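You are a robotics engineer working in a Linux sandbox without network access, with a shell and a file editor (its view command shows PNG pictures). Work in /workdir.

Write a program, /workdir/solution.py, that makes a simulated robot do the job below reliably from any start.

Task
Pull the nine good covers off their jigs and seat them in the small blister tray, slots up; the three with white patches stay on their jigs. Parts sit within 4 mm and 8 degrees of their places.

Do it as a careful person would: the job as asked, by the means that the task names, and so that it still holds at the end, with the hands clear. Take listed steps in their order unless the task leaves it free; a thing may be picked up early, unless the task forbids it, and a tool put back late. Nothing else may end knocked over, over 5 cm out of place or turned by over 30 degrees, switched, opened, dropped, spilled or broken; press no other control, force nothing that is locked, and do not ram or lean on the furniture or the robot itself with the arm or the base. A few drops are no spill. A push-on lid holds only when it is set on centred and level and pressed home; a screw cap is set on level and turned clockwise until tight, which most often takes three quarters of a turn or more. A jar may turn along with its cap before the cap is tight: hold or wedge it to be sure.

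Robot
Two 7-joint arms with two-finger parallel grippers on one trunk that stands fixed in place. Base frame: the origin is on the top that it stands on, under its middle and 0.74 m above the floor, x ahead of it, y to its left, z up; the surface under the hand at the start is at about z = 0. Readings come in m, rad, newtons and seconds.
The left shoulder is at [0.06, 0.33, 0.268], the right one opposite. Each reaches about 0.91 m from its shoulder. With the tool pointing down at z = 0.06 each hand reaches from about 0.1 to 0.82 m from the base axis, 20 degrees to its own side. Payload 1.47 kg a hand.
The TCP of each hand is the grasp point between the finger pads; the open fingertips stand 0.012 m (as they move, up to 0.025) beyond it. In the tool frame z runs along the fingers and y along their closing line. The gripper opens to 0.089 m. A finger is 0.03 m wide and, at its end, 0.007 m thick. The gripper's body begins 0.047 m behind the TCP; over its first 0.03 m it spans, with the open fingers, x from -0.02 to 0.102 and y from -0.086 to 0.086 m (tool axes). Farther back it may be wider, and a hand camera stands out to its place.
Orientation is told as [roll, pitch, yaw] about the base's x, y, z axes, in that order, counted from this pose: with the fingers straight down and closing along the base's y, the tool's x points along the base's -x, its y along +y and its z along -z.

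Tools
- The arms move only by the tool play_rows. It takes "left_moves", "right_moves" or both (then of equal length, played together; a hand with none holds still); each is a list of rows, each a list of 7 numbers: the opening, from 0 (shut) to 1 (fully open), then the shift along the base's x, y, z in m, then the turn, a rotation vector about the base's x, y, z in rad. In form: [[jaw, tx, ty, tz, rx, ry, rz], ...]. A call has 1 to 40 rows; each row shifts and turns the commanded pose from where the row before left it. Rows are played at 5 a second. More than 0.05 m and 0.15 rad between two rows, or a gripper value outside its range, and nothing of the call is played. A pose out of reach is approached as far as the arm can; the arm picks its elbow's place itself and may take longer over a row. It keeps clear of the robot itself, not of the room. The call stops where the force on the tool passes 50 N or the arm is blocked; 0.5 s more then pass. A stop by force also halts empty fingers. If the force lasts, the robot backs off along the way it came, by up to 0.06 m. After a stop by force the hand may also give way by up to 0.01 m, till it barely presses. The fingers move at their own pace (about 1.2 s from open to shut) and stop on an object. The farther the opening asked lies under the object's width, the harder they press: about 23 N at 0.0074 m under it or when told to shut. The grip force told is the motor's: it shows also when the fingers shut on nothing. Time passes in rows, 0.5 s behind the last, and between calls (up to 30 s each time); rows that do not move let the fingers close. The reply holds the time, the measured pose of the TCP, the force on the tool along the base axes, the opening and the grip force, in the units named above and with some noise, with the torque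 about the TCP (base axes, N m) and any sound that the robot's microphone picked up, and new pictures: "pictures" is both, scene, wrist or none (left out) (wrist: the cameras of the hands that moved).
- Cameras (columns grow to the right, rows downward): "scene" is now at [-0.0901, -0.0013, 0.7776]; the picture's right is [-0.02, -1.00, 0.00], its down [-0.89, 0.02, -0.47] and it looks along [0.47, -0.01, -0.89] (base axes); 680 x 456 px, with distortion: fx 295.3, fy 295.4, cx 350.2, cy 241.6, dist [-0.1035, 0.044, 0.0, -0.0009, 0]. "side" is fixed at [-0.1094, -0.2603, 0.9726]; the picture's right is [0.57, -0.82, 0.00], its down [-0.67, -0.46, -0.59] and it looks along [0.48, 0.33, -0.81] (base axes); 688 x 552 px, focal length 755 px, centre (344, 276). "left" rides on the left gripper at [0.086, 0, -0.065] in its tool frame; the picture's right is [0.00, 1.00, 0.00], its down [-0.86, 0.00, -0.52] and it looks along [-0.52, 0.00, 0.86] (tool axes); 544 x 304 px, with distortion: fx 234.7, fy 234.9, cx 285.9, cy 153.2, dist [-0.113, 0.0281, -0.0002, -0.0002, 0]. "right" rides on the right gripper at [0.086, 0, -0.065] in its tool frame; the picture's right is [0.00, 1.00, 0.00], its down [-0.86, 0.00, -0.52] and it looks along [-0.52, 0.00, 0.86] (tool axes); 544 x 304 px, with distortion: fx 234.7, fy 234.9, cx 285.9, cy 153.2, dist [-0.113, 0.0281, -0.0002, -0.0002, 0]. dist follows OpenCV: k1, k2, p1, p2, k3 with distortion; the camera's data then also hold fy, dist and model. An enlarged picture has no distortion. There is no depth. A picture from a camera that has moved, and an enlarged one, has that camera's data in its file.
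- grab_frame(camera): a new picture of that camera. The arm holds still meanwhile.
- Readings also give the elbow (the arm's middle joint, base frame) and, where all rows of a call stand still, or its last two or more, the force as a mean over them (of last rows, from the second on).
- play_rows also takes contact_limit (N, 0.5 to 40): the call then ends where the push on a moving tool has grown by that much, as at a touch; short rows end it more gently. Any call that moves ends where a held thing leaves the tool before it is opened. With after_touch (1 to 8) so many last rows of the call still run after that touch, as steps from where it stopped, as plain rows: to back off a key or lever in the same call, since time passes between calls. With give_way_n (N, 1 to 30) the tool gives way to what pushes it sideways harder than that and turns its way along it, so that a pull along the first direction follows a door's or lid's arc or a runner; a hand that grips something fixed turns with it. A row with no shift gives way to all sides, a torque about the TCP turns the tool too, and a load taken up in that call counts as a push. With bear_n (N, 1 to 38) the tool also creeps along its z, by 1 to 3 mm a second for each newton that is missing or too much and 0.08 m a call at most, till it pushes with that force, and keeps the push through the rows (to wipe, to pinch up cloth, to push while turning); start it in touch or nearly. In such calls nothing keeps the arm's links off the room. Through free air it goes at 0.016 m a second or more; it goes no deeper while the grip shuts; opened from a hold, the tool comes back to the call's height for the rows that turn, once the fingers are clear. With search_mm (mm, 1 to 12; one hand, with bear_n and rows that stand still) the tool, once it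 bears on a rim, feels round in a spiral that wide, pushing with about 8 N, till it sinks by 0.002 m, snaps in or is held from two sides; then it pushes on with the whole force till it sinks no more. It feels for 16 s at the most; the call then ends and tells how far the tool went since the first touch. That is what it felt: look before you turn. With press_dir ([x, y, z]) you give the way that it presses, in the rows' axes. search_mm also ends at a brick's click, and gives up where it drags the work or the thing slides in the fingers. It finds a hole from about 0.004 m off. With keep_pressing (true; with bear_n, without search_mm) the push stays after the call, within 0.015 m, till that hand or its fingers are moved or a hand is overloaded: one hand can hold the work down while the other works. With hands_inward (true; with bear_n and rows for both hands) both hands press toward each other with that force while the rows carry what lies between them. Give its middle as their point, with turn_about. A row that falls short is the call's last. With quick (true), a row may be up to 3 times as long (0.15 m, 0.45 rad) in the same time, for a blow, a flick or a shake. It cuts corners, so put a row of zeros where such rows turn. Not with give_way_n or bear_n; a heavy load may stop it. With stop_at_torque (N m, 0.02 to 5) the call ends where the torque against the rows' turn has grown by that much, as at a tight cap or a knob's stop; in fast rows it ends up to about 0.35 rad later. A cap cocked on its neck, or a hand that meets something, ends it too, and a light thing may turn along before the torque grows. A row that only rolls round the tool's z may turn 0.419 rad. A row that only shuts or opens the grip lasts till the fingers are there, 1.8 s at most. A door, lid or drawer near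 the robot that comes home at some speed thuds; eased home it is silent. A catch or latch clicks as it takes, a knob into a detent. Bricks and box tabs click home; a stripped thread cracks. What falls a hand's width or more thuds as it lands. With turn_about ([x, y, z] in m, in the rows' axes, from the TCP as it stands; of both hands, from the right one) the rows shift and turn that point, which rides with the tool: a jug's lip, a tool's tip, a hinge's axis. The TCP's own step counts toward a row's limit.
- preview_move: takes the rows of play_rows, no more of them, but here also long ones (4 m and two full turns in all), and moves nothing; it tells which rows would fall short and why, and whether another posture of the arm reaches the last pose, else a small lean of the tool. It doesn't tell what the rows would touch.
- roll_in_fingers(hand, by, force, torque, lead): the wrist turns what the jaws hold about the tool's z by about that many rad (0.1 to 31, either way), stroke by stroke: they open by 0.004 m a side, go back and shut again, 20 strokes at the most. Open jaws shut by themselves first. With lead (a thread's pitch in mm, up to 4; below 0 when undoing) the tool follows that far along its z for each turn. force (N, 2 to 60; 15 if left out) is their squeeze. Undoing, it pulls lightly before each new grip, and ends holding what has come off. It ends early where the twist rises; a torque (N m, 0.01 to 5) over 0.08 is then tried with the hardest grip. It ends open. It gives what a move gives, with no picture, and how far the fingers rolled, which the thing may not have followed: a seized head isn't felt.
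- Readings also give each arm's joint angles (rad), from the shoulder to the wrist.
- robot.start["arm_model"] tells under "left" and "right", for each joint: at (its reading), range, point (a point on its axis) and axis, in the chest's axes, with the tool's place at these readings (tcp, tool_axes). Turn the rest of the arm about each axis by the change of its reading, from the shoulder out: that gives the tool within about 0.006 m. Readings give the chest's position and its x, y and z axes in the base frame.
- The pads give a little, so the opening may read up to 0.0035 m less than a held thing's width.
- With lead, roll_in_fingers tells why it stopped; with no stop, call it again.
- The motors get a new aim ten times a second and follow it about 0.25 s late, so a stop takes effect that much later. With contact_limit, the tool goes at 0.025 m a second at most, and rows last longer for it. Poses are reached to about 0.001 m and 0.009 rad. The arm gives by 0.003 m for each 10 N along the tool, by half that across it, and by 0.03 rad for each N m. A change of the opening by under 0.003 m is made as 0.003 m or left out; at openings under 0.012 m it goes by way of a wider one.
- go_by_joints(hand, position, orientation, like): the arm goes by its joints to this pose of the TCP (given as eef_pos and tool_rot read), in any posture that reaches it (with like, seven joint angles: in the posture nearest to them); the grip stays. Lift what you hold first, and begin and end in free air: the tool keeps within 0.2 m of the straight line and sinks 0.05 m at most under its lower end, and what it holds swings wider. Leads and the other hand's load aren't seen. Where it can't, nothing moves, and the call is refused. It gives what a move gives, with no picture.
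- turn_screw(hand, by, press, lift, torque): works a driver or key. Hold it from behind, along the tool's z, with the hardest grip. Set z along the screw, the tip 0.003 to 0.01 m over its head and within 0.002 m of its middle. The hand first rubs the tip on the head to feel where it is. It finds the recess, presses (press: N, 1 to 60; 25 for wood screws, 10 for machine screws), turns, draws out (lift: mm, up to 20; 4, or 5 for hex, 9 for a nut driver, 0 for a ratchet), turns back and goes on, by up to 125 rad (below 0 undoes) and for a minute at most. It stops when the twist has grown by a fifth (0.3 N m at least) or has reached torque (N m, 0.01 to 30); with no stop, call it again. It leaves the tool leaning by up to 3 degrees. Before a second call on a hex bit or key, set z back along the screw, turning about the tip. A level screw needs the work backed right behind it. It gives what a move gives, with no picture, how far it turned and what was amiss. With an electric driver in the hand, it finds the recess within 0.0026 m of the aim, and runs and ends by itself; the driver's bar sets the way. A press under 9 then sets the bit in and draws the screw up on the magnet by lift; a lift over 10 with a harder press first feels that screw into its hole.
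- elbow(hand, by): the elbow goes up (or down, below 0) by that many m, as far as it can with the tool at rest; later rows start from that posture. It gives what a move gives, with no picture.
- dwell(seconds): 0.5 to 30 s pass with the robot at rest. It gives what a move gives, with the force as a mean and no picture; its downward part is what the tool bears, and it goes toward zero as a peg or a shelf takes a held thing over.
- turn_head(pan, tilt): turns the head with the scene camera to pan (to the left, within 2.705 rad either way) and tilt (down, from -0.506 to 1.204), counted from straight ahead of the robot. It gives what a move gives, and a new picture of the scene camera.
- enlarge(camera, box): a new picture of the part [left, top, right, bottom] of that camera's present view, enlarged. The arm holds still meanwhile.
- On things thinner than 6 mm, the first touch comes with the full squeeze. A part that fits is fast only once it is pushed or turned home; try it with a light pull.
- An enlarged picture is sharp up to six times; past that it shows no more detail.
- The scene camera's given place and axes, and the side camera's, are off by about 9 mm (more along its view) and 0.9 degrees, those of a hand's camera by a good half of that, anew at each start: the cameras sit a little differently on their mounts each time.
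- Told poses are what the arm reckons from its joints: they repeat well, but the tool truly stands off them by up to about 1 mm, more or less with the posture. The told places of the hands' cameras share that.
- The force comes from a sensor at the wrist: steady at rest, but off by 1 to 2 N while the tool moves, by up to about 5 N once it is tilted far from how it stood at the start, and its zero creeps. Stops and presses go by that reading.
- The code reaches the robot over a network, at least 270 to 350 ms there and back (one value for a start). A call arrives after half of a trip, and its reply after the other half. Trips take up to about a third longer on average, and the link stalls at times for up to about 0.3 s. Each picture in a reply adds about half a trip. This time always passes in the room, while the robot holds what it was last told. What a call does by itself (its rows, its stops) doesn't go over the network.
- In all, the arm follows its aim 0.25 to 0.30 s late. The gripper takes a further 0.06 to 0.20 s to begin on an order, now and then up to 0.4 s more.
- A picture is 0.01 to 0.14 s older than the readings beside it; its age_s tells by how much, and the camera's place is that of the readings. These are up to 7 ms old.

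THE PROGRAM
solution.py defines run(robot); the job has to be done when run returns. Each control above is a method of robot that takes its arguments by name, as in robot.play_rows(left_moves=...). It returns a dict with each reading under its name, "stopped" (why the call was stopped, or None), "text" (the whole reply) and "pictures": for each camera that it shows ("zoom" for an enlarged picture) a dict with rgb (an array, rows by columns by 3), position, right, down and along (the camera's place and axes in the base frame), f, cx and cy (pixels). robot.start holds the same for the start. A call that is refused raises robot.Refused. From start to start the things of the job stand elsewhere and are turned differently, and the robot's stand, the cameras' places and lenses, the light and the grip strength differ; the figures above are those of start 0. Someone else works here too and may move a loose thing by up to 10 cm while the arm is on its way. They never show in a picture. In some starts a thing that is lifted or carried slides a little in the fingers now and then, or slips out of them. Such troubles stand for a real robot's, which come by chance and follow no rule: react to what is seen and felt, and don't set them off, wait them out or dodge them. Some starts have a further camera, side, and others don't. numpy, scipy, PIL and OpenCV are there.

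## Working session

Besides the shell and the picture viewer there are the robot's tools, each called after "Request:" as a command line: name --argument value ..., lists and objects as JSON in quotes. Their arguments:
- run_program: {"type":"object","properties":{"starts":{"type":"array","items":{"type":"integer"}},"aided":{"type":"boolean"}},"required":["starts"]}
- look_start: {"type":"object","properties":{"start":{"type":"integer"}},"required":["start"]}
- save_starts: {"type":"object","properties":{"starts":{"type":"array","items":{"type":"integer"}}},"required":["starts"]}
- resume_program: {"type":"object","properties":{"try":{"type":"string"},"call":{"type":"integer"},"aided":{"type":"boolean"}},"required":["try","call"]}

Start 0 reads:
t: 0.0
left_eef_pos: [0.4213, 0.1927, 0.2996]
left_tool_rot: [0.0, 0.0, 0.003]
left_force: [0.0, 0.0, 0.0]
left_wrist_torque: [0.0, 0.0, 0.0]
left_opening: 0.0888
left_grip_force: 0.1
left_joint angles: [1.157, -0.414, -0.663, 2.145, -0.257, 1.337, -2.541]
left_elbow: [0.0571, 0.4161, 0.5529]
right_eef_pos: [0.3779, -0.1006, 0.3143]
right_tool_rot: [0.0, 0.0, 0.002]
right_force: [0.0, 0.0, 0.0]
right_wrist_torque: [0.0, 0.0, 0.0]
right_opening: 0.0888
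right_grip_force: 0.1
right_joint angles: [0.834, -0.3, -0.18, 2.096, -0.054, 1.344, -2.47]
right_elbow: [0.0421, -0.3639, 0.563]
chest position: [-0.0, 0.0001, 0.268]
chest axes: [[1.0, 0.0004, 0.0], [-0.0004, 1.0, 0.0], [0.0, 0.0, 1.0]]
head pan, tilt: [-0.019, 1.087]
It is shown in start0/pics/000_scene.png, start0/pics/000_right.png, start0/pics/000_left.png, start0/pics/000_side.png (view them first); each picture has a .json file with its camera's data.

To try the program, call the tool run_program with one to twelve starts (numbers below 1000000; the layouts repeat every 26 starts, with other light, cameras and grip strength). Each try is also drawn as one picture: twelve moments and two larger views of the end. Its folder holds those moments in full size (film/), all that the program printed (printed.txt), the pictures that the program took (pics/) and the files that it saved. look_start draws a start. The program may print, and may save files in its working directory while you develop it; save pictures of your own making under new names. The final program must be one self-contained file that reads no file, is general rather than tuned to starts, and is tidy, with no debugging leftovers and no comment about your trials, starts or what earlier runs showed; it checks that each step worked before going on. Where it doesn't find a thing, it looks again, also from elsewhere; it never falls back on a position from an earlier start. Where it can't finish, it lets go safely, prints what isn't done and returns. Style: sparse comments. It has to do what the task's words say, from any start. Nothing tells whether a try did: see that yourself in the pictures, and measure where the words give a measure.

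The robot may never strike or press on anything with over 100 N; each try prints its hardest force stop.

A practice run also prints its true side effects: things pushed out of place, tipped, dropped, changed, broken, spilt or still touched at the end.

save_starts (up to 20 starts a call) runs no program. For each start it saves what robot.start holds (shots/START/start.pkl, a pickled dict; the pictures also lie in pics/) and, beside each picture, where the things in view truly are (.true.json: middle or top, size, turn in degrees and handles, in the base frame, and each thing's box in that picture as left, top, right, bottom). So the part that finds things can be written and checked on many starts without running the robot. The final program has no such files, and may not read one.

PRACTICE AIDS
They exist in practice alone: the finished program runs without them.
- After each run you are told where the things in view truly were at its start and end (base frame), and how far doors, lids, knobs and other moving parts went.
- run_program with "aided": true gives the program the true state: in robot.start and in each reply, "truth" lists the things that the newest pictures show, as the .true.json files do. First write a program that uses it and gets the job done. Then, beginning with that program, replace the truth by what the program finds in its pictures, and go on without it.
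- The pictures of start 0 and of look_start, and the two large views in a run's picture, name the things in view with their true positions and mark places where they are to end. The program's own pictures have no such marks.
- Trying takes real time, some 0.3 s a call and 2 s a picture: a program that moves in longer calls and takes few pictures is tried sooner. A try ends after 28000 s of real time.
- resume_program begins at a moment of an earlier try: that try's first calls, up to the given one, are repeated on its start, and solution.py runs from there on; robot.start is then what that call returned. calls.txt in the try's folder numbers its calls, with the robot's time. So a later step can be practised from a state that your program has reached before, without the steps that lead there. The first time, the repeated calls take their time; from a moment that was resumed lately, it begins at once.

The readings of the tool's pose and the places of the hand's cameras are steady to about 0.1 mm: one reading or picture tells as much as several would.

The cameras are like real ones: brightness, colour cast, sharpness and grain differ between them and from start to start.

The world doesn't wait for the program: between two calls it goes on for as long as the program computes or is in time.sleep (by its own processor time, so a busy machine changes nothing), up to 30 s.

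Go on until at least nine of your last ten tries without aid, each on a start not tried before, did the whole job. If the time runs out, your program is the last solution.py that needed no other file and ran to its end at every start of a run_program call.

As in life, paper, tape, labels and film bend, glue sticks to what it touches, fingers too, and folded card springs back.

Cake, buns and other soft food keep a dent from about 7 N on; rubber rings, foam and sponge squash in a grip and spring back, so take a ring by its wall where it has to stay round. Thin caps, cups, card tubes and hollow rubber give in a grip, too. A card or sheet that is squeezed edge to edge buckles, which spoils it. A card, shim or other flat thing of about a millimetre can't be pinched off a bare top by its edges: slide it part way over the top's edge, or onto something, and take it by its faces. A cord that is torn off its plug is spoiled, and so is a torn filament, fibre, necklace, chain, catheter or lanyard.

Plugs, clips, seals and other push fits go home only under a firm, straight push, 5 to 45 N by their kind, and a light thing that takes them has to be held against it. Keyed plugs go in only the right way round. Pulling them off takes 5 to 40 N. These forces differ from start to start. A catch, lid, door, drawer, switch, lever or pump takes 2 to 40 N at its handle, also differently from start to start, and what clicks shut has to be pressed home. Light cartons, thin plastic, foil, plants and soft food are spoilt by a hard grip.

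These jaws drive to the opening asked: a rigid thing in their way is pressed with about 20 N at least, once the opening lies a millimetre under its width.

```bash
cd /workdir; ls -laR . | head -50; cat start0/pics/*.json; nproc; free -g; python3 -c "import cv2, scipy, numpy, sys; print(cv2.__version__, scipy.__version__, numpy.__version__, sys.version)"
```

```text
.:
total 16
drwxr-xr-x  4 agent agent 4096 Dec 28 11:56 .
drwxr-xr-x 22 root  root  4096 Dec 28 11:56 ..
drwxr-xr-x  2 agent agent 4096 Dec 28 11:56 pics
drwxr-xr-x  3 agent agent 4096 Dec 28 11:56 start0

./pics:
total 8
drwxr-xr-x 2 agent agent 4096 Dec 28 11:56 .
drwxr-xr-x 4 agent agent 4096 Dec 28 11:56 ..

./start0:
total 12
drwxr-xr-x 3 agent agent 4096 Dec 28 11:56 .
drwxr-xr-x 4 agent agent 4096 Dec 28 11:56 ..
drwxr-xr-x 2 agent agent 4096 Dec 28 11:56 pics

./start0/pics:
total 1448
drwxr-xr-x 2 agent agent   4096 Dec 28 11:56 .
drwxr-xr-x 3 agent agent   4096 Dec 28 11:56 ..
-rw-r--r-- 1 agent agent    273 Jan  1  1970 000_left.json
-rw-r--r-- 1 agent agent 252724 Jan  1  1970 000_left.png
-rw-r--r-- 1 agent agent    274 Jan  1  1970 000_right.json
-rw-r--r-- 1 agent agent 266757 Jan  1  1970 000_right.png
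-rw-r--r-- 1 agent agent    274 Jan  1  1970 000_scene.json
-rw-r--r-- 1 agent agent 425128 Jan  1  1970 000_scene.png
-rw-r--r-- 1 agent agent    200 Jan  1  1970 000_side.json
-rw-r--r-- 1 agent agent 507480 Jan  1  1970 000_side.png
{"position": [0.3337, 0.192, 0.3648], "right": [-0.0039, 1.0, -0.0011], "down": [0.8557, 0.004, 0.5174], "along": [0.5174, 0.0011, -0.8557], "f": 234.7, "cx": 285.9, "cy": 153.2, "fy": 234.9, "dist": [-0.113, 0.0281, -0.0002, -0.0002, 0], "model": "radial", "age_s": 0.033}{"position": [0.291, -0.1003, 0.378], "right": [-0.0033, 1.0, -0.0013], "down": [0.8564, 0.0035, 0.5163], "along": [0.5163, 0.0006, -0.8564], "f": 234.7, "cx": 285.9, "cy": 153.2, "fy": 234.9, "dist": [-0.113, 0.0281, -0.0002, -0.0002, 0], "model": "radial", "age_s": 0.032}{"position": [-0.0901, -0.0013, 0.7776], "right": [-0.0182, -0.9998, 0.0], "down": [-0.8851, 0.0161, -0.465], "along": [0.465, -0.0084, -0.8853], "f": 295.3, "cx": 350.2, "cy": 241.6, "fy": 295.4, "dist": [-0.1035, 0.044, 0.0, -0.0009, 0], "model": "radial", "age_s": 0.044}{"position": [-0.1094, -0.2603, 0.9726], "right": [0.5663, -0.8242, 0.0], "down": [-0.6669, -0.4582, -0.5876], "along": [0.4843, 0.3328, -0.8091], "f": 754.9, "cx": 344.0, "cy": 276.0, "age_s": 0.076}2
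               total        used        free      shared  buff/cache   available
Mem:               3           0           3           0           0           3
Swap:              0           0           0
4.12.0 1.16.1 2.3.5 3.13.15 (main, Aug  5 2026, 12:25:43) [GCC 15.3.0]
```

View /workdir/start0/pics/000_scene.png

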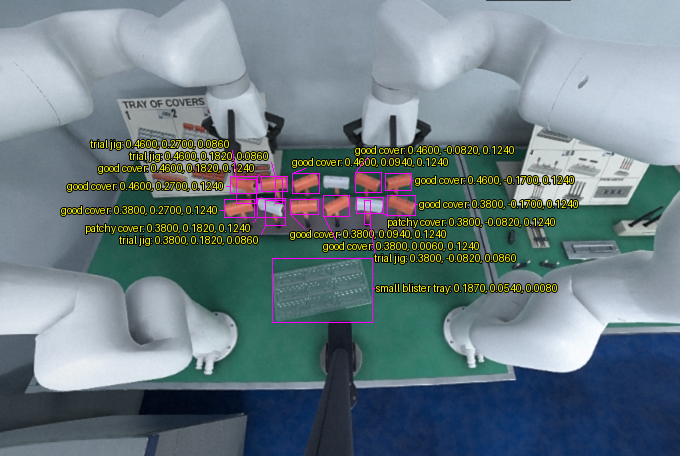

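View /workdir/start0/pics/000_right.png

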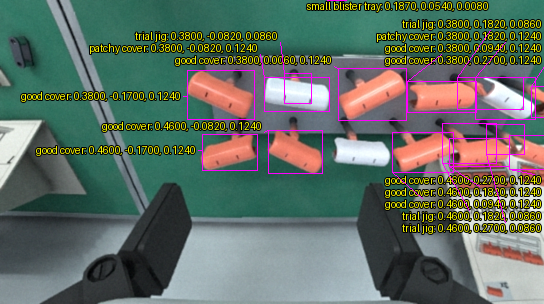

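View /workdir/start0/pics/000_left.png

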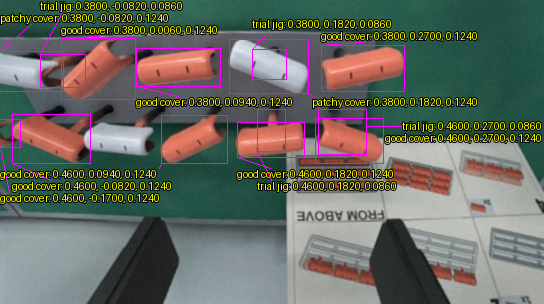

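View /workdir/start0/pics/000_side.png

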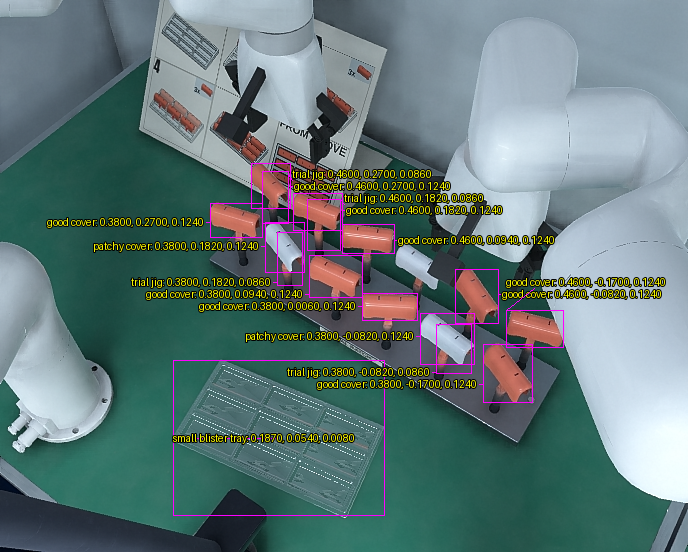

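Request:
save_starts --starts '[0,1,2,3,4,5,6,7,8,9,10,11,12]'

```text
shots/0: start.pkl, pics/000_scene.true.json, pics/000_right.true.json, pics/000_left.true.json, pics/000_side.true.json
shots/1: start.pkl, pics/000_scene.true.json, pics/000_right.true.json, pics/000_left.true.json, pics/000_side.true.json
shots/2: start.pkl, pics/000_scene.true.json, pics/000_right.true.json, pics/000_left.true.json, pics/000_side.true.json
shots/3: start.pkl, pics/000_scene.true.json, pics/000_right.true.json, pics/000_left.true.json, pics/000_side.true.json
shots/4: start.pkl, pics/000_scene.true.json, pics/000_right.true.json, pics/000_left.true.json, pics/000_side.true.json
shots/5: start.pkl, pics/000_scene.true.json, pics/000_right.true.json, pics/000_left.true.json, pics/000_side.true.json
shots/6: start.pkl, pics/000_scene.true.json, pics/000_right.true.json, pics/000_left.true.json, pics/000_side.true.json
shots/7: start.pkl, pics/000_scene.true.json, pics/000_right.true.json, pics/000_left.true.json, pics/000_side.true.json
shots/8: start.pkl, pics/000_scene.true.json, pics/000_right.true.json, pics/000_left.true.json, pics/000_side.true.json
shots/9: start.pkl, pics/000_scene.true.json, pics/000_right.true.json, pics/000_left.true.json, pics/000_side.true.json
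shots/10: start.pkl, pics/000_scene.true.json, pics/000_right.true.json, pics/000_left.true.json, pics/000_side.true.json
shots/11: start.pkl, pics/000_scene.true.json, pics/000_right.true.json, pics/000_left.true.json, pics/000_side.true.json
shots/12: start.pkl, pics/000_scene.true.json, pics/000_right.true.json, pics/000_left.true.json, pics/000_side.true.json
```

```bash
cd /workdir; ls shots/0 shots/0/pics; cat shots/0/pics/000_scene.true.json; echo; python3 -c "
import pickle
d=pickle.load(open('shots/0/start.pkl','rb'))
for k,v in d.items():
    if k=='pictures':
        for c,p in v.items(): print(c,{a:(b if a!='rgb' else b.shape) for a,b in p.items()})
    else: print(k,':',v)
"
```

```text
shots/0:
pics
start.pkl

shots/0/pics:
000_left.json
000_left.png
000_left.true.json
000_right.json
000_right.png
000_right.true.json
000_scene.json
000_scene.png
000_scene.true.json
000_side.json
000_side.png
000_side.true.json
{"time_s": 0.0, "things": [{"name": "small blister tray", "centre": [0.187, 0.054, 0.008], "size": [0.258, 0.133, 0.015], "yaw": -80.0, "tilt": 0, "foot_top_z": [0.0, 0.015], "box": [272, 258, 372, 322]}, {"name": "good cover", "centre": [0.38, 0.27, 0.124], "size": [0.072, 0.025, 0.031], "yaw": -76.0, "tilt": 0, "foot_top_z": [0.108, 0.139], "box": [224, 199, 254, 217]}, {"name": "good cover", "centre": [0.38, 0.094, 0.124], "size": [0.072, 0.025, 0.031], "yaw": -85.0, "tilt": 0, "foot_top_z": [0.108, 0.139], "box": [290, 199, 318, 214]}, {"name": "good cover", "centre": [0.38, 0.006, 0.124], "size": [0.072, 0.025, 0.031], "yaw": -59.0, "tilt": 0, "foot_top_z": [0.108, 0.139], "box": [323, 195, 349, 216]}, {"name": "good cover", "centre": [0.38, -0.17, 0.124], "size": [0.072, 0.025, 0.031], "yaw": -117.0, "tilt": 0, "foot_top_z": [0.108, 0.139], "box":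 [387, 195, 415, 215]}, {"name": "good cover", "centre": [0.46, 0.27, 0.124], "size": [0.072, 0.025, 0.031], "yaw": -108.0, "tilt": 0, "foot_top_z": [0.108, 0.139], "box": [230, 176, 257, 193]}, {"name": "good cover", "centre": [0.46, 0.182, 0.124], "size": [0.072, 0.025, 0.031], "yaw": -82.0, "tilt": 0, "foot_top_z": [0.108, 0.139], "box": [261, 176, 287, 191]}, {"name": "good cover", "centre": [0.46, 0.094, 0.124], "size": [0.072, 0.025, 0.031], "yaw": -64.0, "tilt": 0, "foot_top_z": [0.108, 0.139], "box": [292, 173, 319, 193]}, {"name": "good cover", "centre": [0.46, -0.082, 0.124], "size": [0.072, 0.025, 0.031], "yaw": -120.0, "tilt": 0, "foot_top_z": [0.108, 0.139], "box": [355, 172, 381, 192]}, {"name": "good cover", "centre": [0.46, -0.17, 0.124], "size": [0.072, 0.025, 0.031], "yaw": -73.0, "tilt": 0, "foot_top_z": [0.108, 0.139], "box": [385, 173, 411, 190]}, {"name": "patchy cover", "centre": [0.38, 0.182, 0.124], "size": [0.072, 0.025, 0.031], "yaw": -112.0, "tilt": 0, "foot_top_z": [0.108, 0.139], "box": [257, 198, 285, 217]}, {"name": "patchy cover", "centre": [0.38, -0.082, 0.124], "size": [0.072, 0.025, 0.031], "yaw": -99.0, "tilt": 0, "foot_top_z": [0.108, 0.139], "box": [356, 197, 383, 213]}, {"name": "trial jig", "centre": [0.46, 0.182, 0.086], "size": [0.066, 0.02, 0.1], "yaw": -82.0, "tilt": 0, "foot_top_z": [0.036, 0.136], "box": [275, 178, 282, 203]}, {"name": "trial jig", "centre": [0.38, 0.182, 0.086], "size": [0.066, 0.02, 0.1], "yaw": -112.0, "tilt": 0, "foot_top_z": [0.036, 0.136], "box": [265, 200, 285, 225]}, {"name": "trial jig", "centre": [0.38, -0.082, 0.086], "size": [0.066, 0.02, 0.1], "yaw": -99.0, "tilt": 0, "foot_top_z": [0.036, 0.136], "box": [364, 200, 370, 224]}, {"name": "trial jig", "centre": [0.46, 0.27, 0.086], "size": [0.066,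 0.02, 0.1], "yaw": -108.0, "tilt": 0, "foot_top_z": [0.036, 0.136], "box": [236, 179, 256, 203]}]}
stopped : None
text : t: 0.0
left_eef_pos: [0.4213, 0.1927, 0.2996]
left_tool_rot: [0.0, 0.0, 0.003]
left_force: [0.0, 0.0, 0.0]
left_wrist_torque: [0.0, 0.0, 0.0]
left_opening: 0.0888
left_grip_force: 0.1
left_joint angles: [1.157, -0.414, -0.663, 2.145, -0.257, 1.337, -2.541]
left_elbow: [0.0571, 0.4161, 0.5529]
right_eef_pos: [0.3779, -0.1006, 0.3143]
right_tool_rot: [0.0, 0.0, 0.002]
right_force: [0.0, 0.0, 0.0]
right_wrist_torque: [0.0, 0.0, 0.0]
right_opening: 0.0888
right_grip_force: 0.1
right_joint angles: [0.834, -0.3, -0.18, 2.096, -0.054, 1.344, -2.47]
right_elbow: [0.0421, -0.3639, 0.563]
chest position: [-0.0, 0.0001, 0.268]
chest axes: [[1.0, 0.0004, 0.0], [-0.0004, 1.0, 0.0], [0.0, 0.0, 1.0]]
head pan, tilt: [-0.019, 1.087]
t : 0.0
left_eef_pos : [0.4213, 0.1927, 0.2996]
left_tool_rot : [0.0, 0.0, 0.003]
left_force : [0.0, 0.0, 0.0]
left_wrist_torque : [0.0, 0.0, 0.0]
left_opening : 0.0888
left_grip_force : 0.1
left_joint angles : [1.157, -0.414, -0.663, 2.145, -0.257, 1.337, -2.541]
left_elbow : [0.0571, 0.4161, 0.5529]
right_eef_pos : [0.3779, -0.1006, 0.3143]
right_tool_rot : [0.0, 0.0, 0.002]
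right_force : [0.0, 0.0, 0.0]
right_wrist_torque : [0.0, 0.0, 0.0]
right_opening : 0.0888
right_grip_force : 0.1
right_joint angles : [0.834, -0.3, -0.18, 2.096, -0.054, 1.344, -2.47]
right_elbow : [0.0421, -0.3639, 0.563]
chest position : [-0.0, 0.0001, 0.268]
chest axes : [[1.0, 0.0004, 0.0], [-0.0004, 1.0, 0.0], [0.0, 0.0, 1.0]]
head pan, tilt : [-0.019, 1.087]
scene {'position': array([-0.0901, -0.0013,  0.7776]), 'right': array([-0.0182, -0.9998,  0.    ]), 'down': array([-0.8851,  0.0161, -0.465 ]), 'along': array([ 0.465 , -0.0084, -0.8853]), 'f': 295.3, 'cx': 350.2, 'cy': 241.6, 'fy': 295.4, 'dist': array([-0.1035,  0.044 ,  0.    , -0.0009,  0.    ]), 'model': 'radial', 'age_s': 0.044, 'rgb': (456, 680, 3)}
right {'position': array([ 0.291 , -0.1003,  0.378 ]), 'right': array([-0.0033,  1.    , -0.0013]), 'down': array([0.8564, 0.0035, 0.5163]), 'along': array([ 5.163e-01,  6.000e-04, -8.564e-01]), 'f': 234.7, 'cx': 285.9, 'cy': 153.2, 'fy': 234.9, 'dist': array([-0.113 ,  0.0281, -0.0002, -0.0002,  0.    ]), 'model': 'radial', 'age_s': 0.032, 'rgb': (304, 544, 3)}
left {'position': array([0.3337, 0.192 , 0.3648]), 'right': array([-0.0039,  1.    , -0.0011]), 'down': array([0.8557, 0.004 , 0.5174]), 'along': array([ 0.5174,  0.0011, -0.8557]), 'f': 234.7, 'cx': 285.9, 'cy': 153.2, 'fy': 234.9, 'dist': array([-0.113 ,  0.0281, -0.0002, -0.0002,  0.    ]), 'model': 'radial', 'age_s': 0.033, 'rgb': (304, 544, 3)}
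side {'position': array([-0.1094, -0.2603,  0.9726]), 'right': array([ 0.5663, -0.8242,  0.    ]), 'down': array([-0.6669, -0.4582, -0.5876]), 'along': array([ 0.4843,  0.3328, -0.8091]), 'f': 754.9, 'cx': 344.0, 'cy': 276.0, 'age_s': 0.076, 'rgb': (552, 688, 3)}
arm_model : {'left': {'at': [1.15733, -0.41382, -0.6627, 2.14518, -0.25709, 1.3371, -2.54172], 'range': [[-3.05433, 3.05433], [-2.02458, 2.05949], [-3.05433, 3.05433], [-0.05236, 3.15905], [-3.05433, 3.05433], [-1.65806, 3.10669], [-3.05433, 3.05433]], 'point': [[0.06, 0.33, 0.0], [0.06, 0.33, 0.0], [0.0126, 0.4379, 0.2683], [0.0575, 0.4162, 0.2849], [0.3583, 0.2352, 0.2786], [0.3583, 0.2352, 0.2786], [0.4212, 0.1924, 0.1817]], 'axis': [[0.0, 0.0, -1.0], [0.9157, 0.4018, 0.0], [0.1616, -0.3683, -0.9156], [0.4956, 0.8326, -0.2474], [-0.8043, 0.5474, 0.2313], [0.5627, 0.8267, -0.0001], [-0.0002, 0.0003, 1.0]], 'slides': [False, False, False, False, False, False, False], 'tcp': [0.4212, 0.1924, 0.0319], 'tool_axes': [[-1.0, -0.0022, -0.0002], [-0.0022, 1.0, -0.0003], [0.0002, -0.0003, -1.0]]}, 'right': {'at': [0.83374, -0.30089, -0.17959, 2.09579, -0.05428, 1.34321, -2.46894], 'range': [[-3.05433, 3.05433], [-2.02458, 2.05949], [-3.05433, 3.05433], [-0.05236, 3.15905], [-3.05433, 3.05433], [-1.65806, 3.10669], [-3.05433, 3.05433]], 'point': [[0.06, -0.33, 0.0], [0.06, -0.33, 0.0], [0.0016, -0.3943, 0.2799], [0.0417, -0.3641, 0.2952], [0.3187, -0.1481, 0.293], [0.3187, -0.1481, 0.293], [0.378, -0.1007, 0.1959]], 'axis': [[0.0, 0.0, 1.0], [-0.7404, 0.6722, 0.0], [-0.1992, -0.2194, 0.9551], [-0.6138, 0.7877, 0.0529], [0.7609, 0.6081, -0.2264], [-0.6243, 0.7812, 0.0001], [-0.0007, -0.0005, -1.0]], 'slides': [False, False, False, False, False, False, False], 'tcp': [0.3778, -0.1008, 0.0461], 'tool_axes': [[-1.0, -0.0015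, 0.0007], [-0.0015, 1.0, -0.0005], [-0.0007, -0.0005, -1.0]]}}
```

Request:
save_starts --starts '[13,14,15,16,17,18,19,20,21,22,23,24,25]'

```text
shots/13: start.pkl, pics/000_scene.true.json, pics/000_right.true.json, pics/000_left.true.json, pics/000_side.true.json
shots/14: start.pkl, pics/000_scene.true.json, pics/000_right.true.json, pics/000_left.true.json, pics/000_side.true.json
shots/15: start.pkl, pics/000_scene.true.json, pics/000_right.true.json, pics/000_left.true.json, pics/000_side.true.json
shots/16: start.pkl, pics/000_scene.true.json, pics/000_right.true.json, pics/000_left.true.json, pics/000_side.true.json
shots/17: start.pkl, pics/000_scene.true.json, pics/000_right.true.json, pics/000_left.true.json, pics/000_side.true.json
shots/18: start.pkl, pics/000_scene.true.json, pics/000_right.true.json, pics/000_left.true.json, pics/000_side.true.json
shots/19: start.pkl, pics/000_scene.true.json, pics/000_right.true.json, pics/000_left.true.json, pics/000_side.true.json
shots/20: start.pkl, pics/000_scene.true.json, pics/000_right.true.json, pics/000_left.true.json, pics/000_side.true.json
shots/21: start.pkl, pics/000_scene.true.json, pics/000_right.true.json, pics/000_left.true.json, pics/000_side.true.json
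shots/22: start.pkl, pics/000_scene.true.json, pics/000_right.true.json, pics/000_left.true.json, pics/000_side.true.json
shots/23: start.pkl, pics/000_scene.true.json, pics/000_right.true.json, pics/000_left.true.json, pics/000_side.true.json
shots/24: start.pkl, pics/000_scene.true.json, pics/000_right.true.json, pics/000_left.true.json, pics/000_side.true.json
shots/25: start.pkl, pics/000_scene.true.json, pics/000_right.true.json, pics/000_left.true.json, pics/000_side.true.json
```

```bash
cd /workdir; mkdir -p tools; cat > tools/summ.py <<'E'
import json,pickle,glob,numpy as np
for s in range(26):
    T={}
    for f in glob.glob(f'shots/{s}/pics/*.true.json'):
        for t in json.load(open(f))['things']:
            T[(t['name'],tuple(t['centre']))]=t
    d=pickle.load(open(f'shots/{s}/start.pkl','rb'))
    tr=[t for t in T.values() if 'tray' in t['name']]
    cv=[t for t in T.values() if 'cover' in t['name']]
    ot=[t['name'] for t in T.values() if 'cover' not in t['name'] and 'jig' not in t['name'] and 'tray' not in t['name']]
    P=np.array([t['centre'] for t in cv])
    print(s,[(t['centre'],t['size'],t['yaw']) for t in tr],len(cv),sum('patchy' in t['name'] for t in cv),P.min(0),P.max(0),cv[0]['size'],sorted(int(t['yaw']) for t in cv),ot,list(d['pictures']),d['left_eef_pos'],d['right_eef_pos'])
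E
python3 tools/summ.py
python3 -c "
import cv2,numpy as np
for k in range(3):
    ims=[cv2.imread(f'shots/{s}/pics/000_scene.png') for s in range(k*9,min(26,k*9+9))]
    while len(ims)<9: ims.append(ims[0]*0)
    cv2.imwrite(f'pics/scenes{k}.png',np.vstack([np.hstack(ims[i*3:i*3+3]) for i in range(3)]))
"
```

```text
0 [([0.187, 0.054, 0.008], [0.258, 0.133, 0.015], -80.0)] 11 2 [ 0.38  -0.17   0.124] [0.46  0.27  0.124] [0.072, 0.025, 0.031] [-120, -117, -112, -108, -99, -85, -82, -76, -73, -64, -59] [] ['scene', 'right', 'left', 'side'] [0.4213, 0.1927, 0.2996] [0.3779, -0.1006, 0.3143]
1 [([0.216, 0.071, 0.008], [0.258, 0.133, 0.015], -72.0)] 11 2 [ 0.38  -0.17   0.124] [0.46  0.27  0.124] [0.072, 0.025, 0.031] [-120, -117, -112, -108, -99, -85, -82, -76, -73, -64, -59] [] ['scene', 'right', 'left', 'side'] [0.3535, 0.1683, 0.3887] [0.3781, -0.1017, 0.3953]
2 [([0.265, -0.026, 0.008], [0.258, 0.133, 0.015], 94.0)] 10 1 [ 0.38  -0.17   0.124] [0.46  0.27  0.124] [0.072, 0.025, 0.031] [-120, -117, -112, -108, -85, -82, -76, -73, -64, -59] [] ['scene', 'right', 'left', 'side'] [0.4253, 0.1824, 0.2994] [0.434, -0.2391, 0.2881]
3 [([0.23, 0.117, 0.008], [0.258, 0.133, 0.015], 61.0)] 10 1 [ 0.38  -0.17   0.124] [0.46  0.27  0.124] [0.072, 0.025, 0.031] [-120, -117, -108, -99, -85, -82, -76, -73, -64, -59] [] ['scene', 'right', 'left', 'side'] [0.3906, 0.2485, 0.3795] [0.3699, -0.1286, 0.3253]
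4 [([0.23, -0.115, 0.008], [0.258, 0.133, 0.015], -93.0)] 10 1 [ 0.38  -0.17   0.124] [0.46  0.27  0.124] [0.072, 0.025, 0.031] [-120, -117, -108, -99, -85, -82, -76, -73, -64, -59] [] ['scene', 'right', 'left', 'side'] [0.3832, 0.0831, 0.3703] [0.4199, -0.1947, 0.3062]
5 [([0.192, -0.047, 0.008], [0.258, 0.133, 0.015], -124.0)] 10 1 [ 0.38  -0.17   0.124] [0.46  0.27  0.124] [0.072, 0.025, 0.031] [-120, -117, -112, -108, -85, -82, -76, -73, -64, -59] [] ['scene', 'right', 'left', 'side'] [0.3711, 0.1248, 0.3187] [0.3614, -0.151, 0.3853]
6 [([0.192, -0.12, 0.008], [0.258, 0.133, 0.015], -108.0)] 11 2 [ 0.33  -0.37   0.124] [0.41  0.07  0.124] [0.072, 0.025, 0.031] [-120, -117, -112, -108, -96, -85, -82, -76, -73, -64, -59] [] ['scene', 'right', 'left', 'side'] [0.3863, -0.0639, 0.3092] [0.362, -0.4206, 0.3702]
7 [([0.216, 0.059, 0.008], [0.258, 0.133, 0.015], -87.0)] 10 1 [ 0.38  -0.17   0.124] [0.46  0.27  0.124] [0.072, 0.025, 0.031] [-120, -117, -112, -108, -85, -82, -76, -73, -64, -59] [] ['scene', 'right', 'left', 'side'] [0.3622, 0.1492, 0.3218] [0.3764, -0.107, 0.3756]
8 [([0.19, 0.006, 0.008], [0.258, 0.133, 0.015], -102.0)] 11 2 [ 0.33  -0.22   0.124] [0.41  0.22  0.124] [0.072, 0.025, 0.031] [-120, -117, -112, -108, -99, -85, -82, -76, -73, -64, -59] [] ['scene', 'right', 'left', 'side'] [0.3758, 0.1096, 0.3368] [0.4079, -0.2193, 0.3089]
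9 [([0.24, 0.023, 0.008], [0.258, 0.133, 0.015], -87.0)] 10 1 [ 0.38  -0.17   0.124] [0.46  0.27  0.124] [0.072, 0.025, 0.031] [-120, -117, -112, -108, -85, -82, -76, -73, -64, -59] [] ['scene', 'right', 'left', 'side'] [0.4067, 0.2201, 0.294] [0.3712, -0.1256, 0.395]
10 [([0.224, 0.107, 0.008], [0.258, 0.133, 0.015], 122.0)] 11 2 [ 0.38  -0.17   0.124] [0.46  0.27  0.124] [0.072, 0.025, 0.031] [-120, -117, -112, -108, -99, -85, -82, -76, -73, -64, -59] [] ['scene', 'right', 'left', 'side'] [0.3497, 0.1752, 0.3494] [0.3678, -0.1348, 0.3899]
11 [([0.196, -0.072, 0.008], [0.258, 0.133, 0.015], -81.0)] 11 2 [ 0.33  -0.32   0.124] [0.41  0.12  0.124] [0.072, 0.025, 0.031] [-120, -117, -112, -108, -96, -85, -82, -76, -73, -64, -59] [] ['scene', 'right', 'left', 'side'] [0.463, -0.0141, 0.2992] [0.3387, -0.3156, 0.365]
12 [([0.262, 0.073, 0.008], [0.258, 0.133, 0.015], -92.0)] 11 2 [ 0.38  -0.17   0.124] [0.46  0.27  0.124] [0.072, 0.025, 0.031] [-120, -117, -112, -108, -99, -85, -82, -76, -73, -64, -59] [] ['scene', 'right', 'left', 'side'] [0.4187, 0.1981, 0.3099] [0.3819, -0.0879, 0.292]
13 [([0.164, -0.005, 0.008], [0.258, 0.133, 0.015], -76.0)] 10 1 [ 0.38  -0.17   0.124] [0.46  0.27  0.124] [0.072, 0.025, 0.031] [-120, -117, -108, -99, -85, -82, -76, -73, -64, -59] [] ['scene', 'right', 'left', 'side'] [0.3525, 0.1705, 0.3911] [0.3742, -0.1136, 0.2977]
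14 [([0.215, 0.042, 0.008], [0.258, 0.133, 0.015], -110.0)] 10 1 [ 0.38  -0.17   0.124] [0.46  0.27  0.124] [0.072, 0.025, 0.031] [-120, -117, -112, -108, -85, -82, -76, -73, -64, -59] [] ['scene', 'right', 'left', 'side'] [0.3601, 0.1534, 0.3304] [0.3624, -0.1484, 0.3814]
15 [([0.268, 0.001, 0.008], [0.258, 0.133, 0.015], -97.0)] 11 2 [ 0.38  -0.17   0.124] [0.46  0.27  0.124] [0.072, 0.025, 0.031] [-120, -117, -112, -108, -99, -85, -82, -76, -73, -64, -59] [] ['scene', 'right', 'left', 'side'] [0.37, 0.1273, 0.3251] [0.424, -0.1874, 0.3062]
16 [([0.203, 0.002, 0.008], [0.258, 0.133, 0.015], -117.0)] 11 2 [ 0.38  -0.17   0.124] [0.46  0.27  0.124] [0.072, 0.025, 0.031] [-120, -117, -112, -108, -99, -85, -82, -76, -73, -64, -59] [] ['scene', 'right', 'left', 'side'] [0.3542, 0.1678, 0.3894] [0.3625, -0.148, 0.3798]
17 [([0.212, -0.094, 0.008], [0.258, 0.133, 0.015], 48.0)] 11 2 [ 0.38  -0.17   0.124] [0.46  0.27  0.124] [0.072, 0.025, 0.031] [-120, -117, -112, -108, -99, -85, -82, -76, -73, -64, -59] [] ['scene', 'right', 'left', 'side'] [0.36, 0.1536, 0.3316] [0.4279, -0.177, 0.2993]
18 [([0.199, -0.045, 0.008], [0.258, 0.133, 0.015], 88.0)] 11 2 [ 0.33  -0.27   0.124] [0.41  0.17  0.124] [0.072, 0.025, 0.031] [-120, -117, -112, -108, -99, -85, -82, -76, -73, -64, -59] [] ['scene', 'right', 'left', 'side'] [0.3172, 0.0447, 0.3966] [0.4658, -0.3657, 0.2893]
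19 [([0.178, -0.131, 0.008], [0.258, 0.133, 0.015], -83.0)] 10 1 [ 0.33  -0.37   0.124] [0.41  0.07  0.124] [0.072, 0.025, 0.031] [-120, -117, -112, -108, -85, -82, -76, -73, -64, -59] [] ['scene', 'right', 'left', 'side'] [0.3179, -0.0418, 0.3967] [0.3986, -0.4539, 0.3858]
20 [([0.206, 0.123, 0.008], [0.258, 0.133, 0.015], -146.0)] 10 1 [ 0.38  -0.17   0.124] [0.46  0.27  0.124] [0.072, 0.025, 0.031] [-120, -117, -112, -108, -85, -82, -76, -73, -64, -59] [] ['scene', 'right', 'left', 'side'] [0.3966, 0.2386, 0.315] [0.3812, -0.0895, 0.3878]
21 [([0.198, 0.177, 0.008], [0.258, 0.133, 0.015], -169.0)] 11 2 [ 0.38  -0.17   0.124] [0.46  0.27  0.124] [0.072, 0.025, 0.031] [-120, -117, -112, -108, -99, -85, -82, -76, -73, -64, -59] [] ['scene', 'right', 'left', 'side'] [0.4014, 0.3087, 0.3078] [0.3752, -0.1126, 0.3391]
22 [([0.232, 0.068, 0.008], [0.258, 0.133, 0.015], -80.0)] 11 2 [ 0.38  -0.17   0.124] [0.46  0.27  0.124] [0.072, 0.025, 0.031] [-120, -117, -112, -108, -99, -85, -82, -76, -73, -64, -59] [] ['scene', 'right', 'left', 'side'] [0.3621, 0.15, 0.3356] [0.4233, -0.1851, 0.3096]
23 [([0.237, -0.147, 0.008], [0.258, 0.133, 0.015], 90.0)] 11 2 [ 0.33  -0.27   0.124] [0.41  0.17  0.124] [0.072, 0.025, 0.031] [-120, -117, -112, -108, -96, -85, -82, -76, -73, -64, -59] [] ['scene', 'right', 'left', 'side'] [0.4614, 0.0293, 0.3311] [0.3141, -0.2357, 0.3901]
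24 [([0.228, 0.004, 0.008], [0.258, 0.133, 0.015], 86.0)] 11 2 [ 0.38  -0.17   0.124] [0.46  0.27  0.124] [0.072, 0.025, 0.031] [-120, -117, -112, -108, -99, -85, -82, -76, -73, -64, -59] [] ['scene', 'right', 'left', 'side'] [0.3558, 0.1634, 0.3273] [0.3541, -0.1677, 0.3313]
25 [([0.192, 0.171, 0.008], [0.258, 0.133, 0.015], -105.0)] 10 1 [ 0.078 -0.233  0.124] [0.445 0.134 0.124] [0.072, 0.025, 0.031] [-165, -162, -153, -141, -130, -127, -121, -118, -109, -104] [] ['scene', 'right', 'left', 'side'] [0.4212, 0.1924, 0.3557] [0.3757, -0.1116, 0.3087]
```

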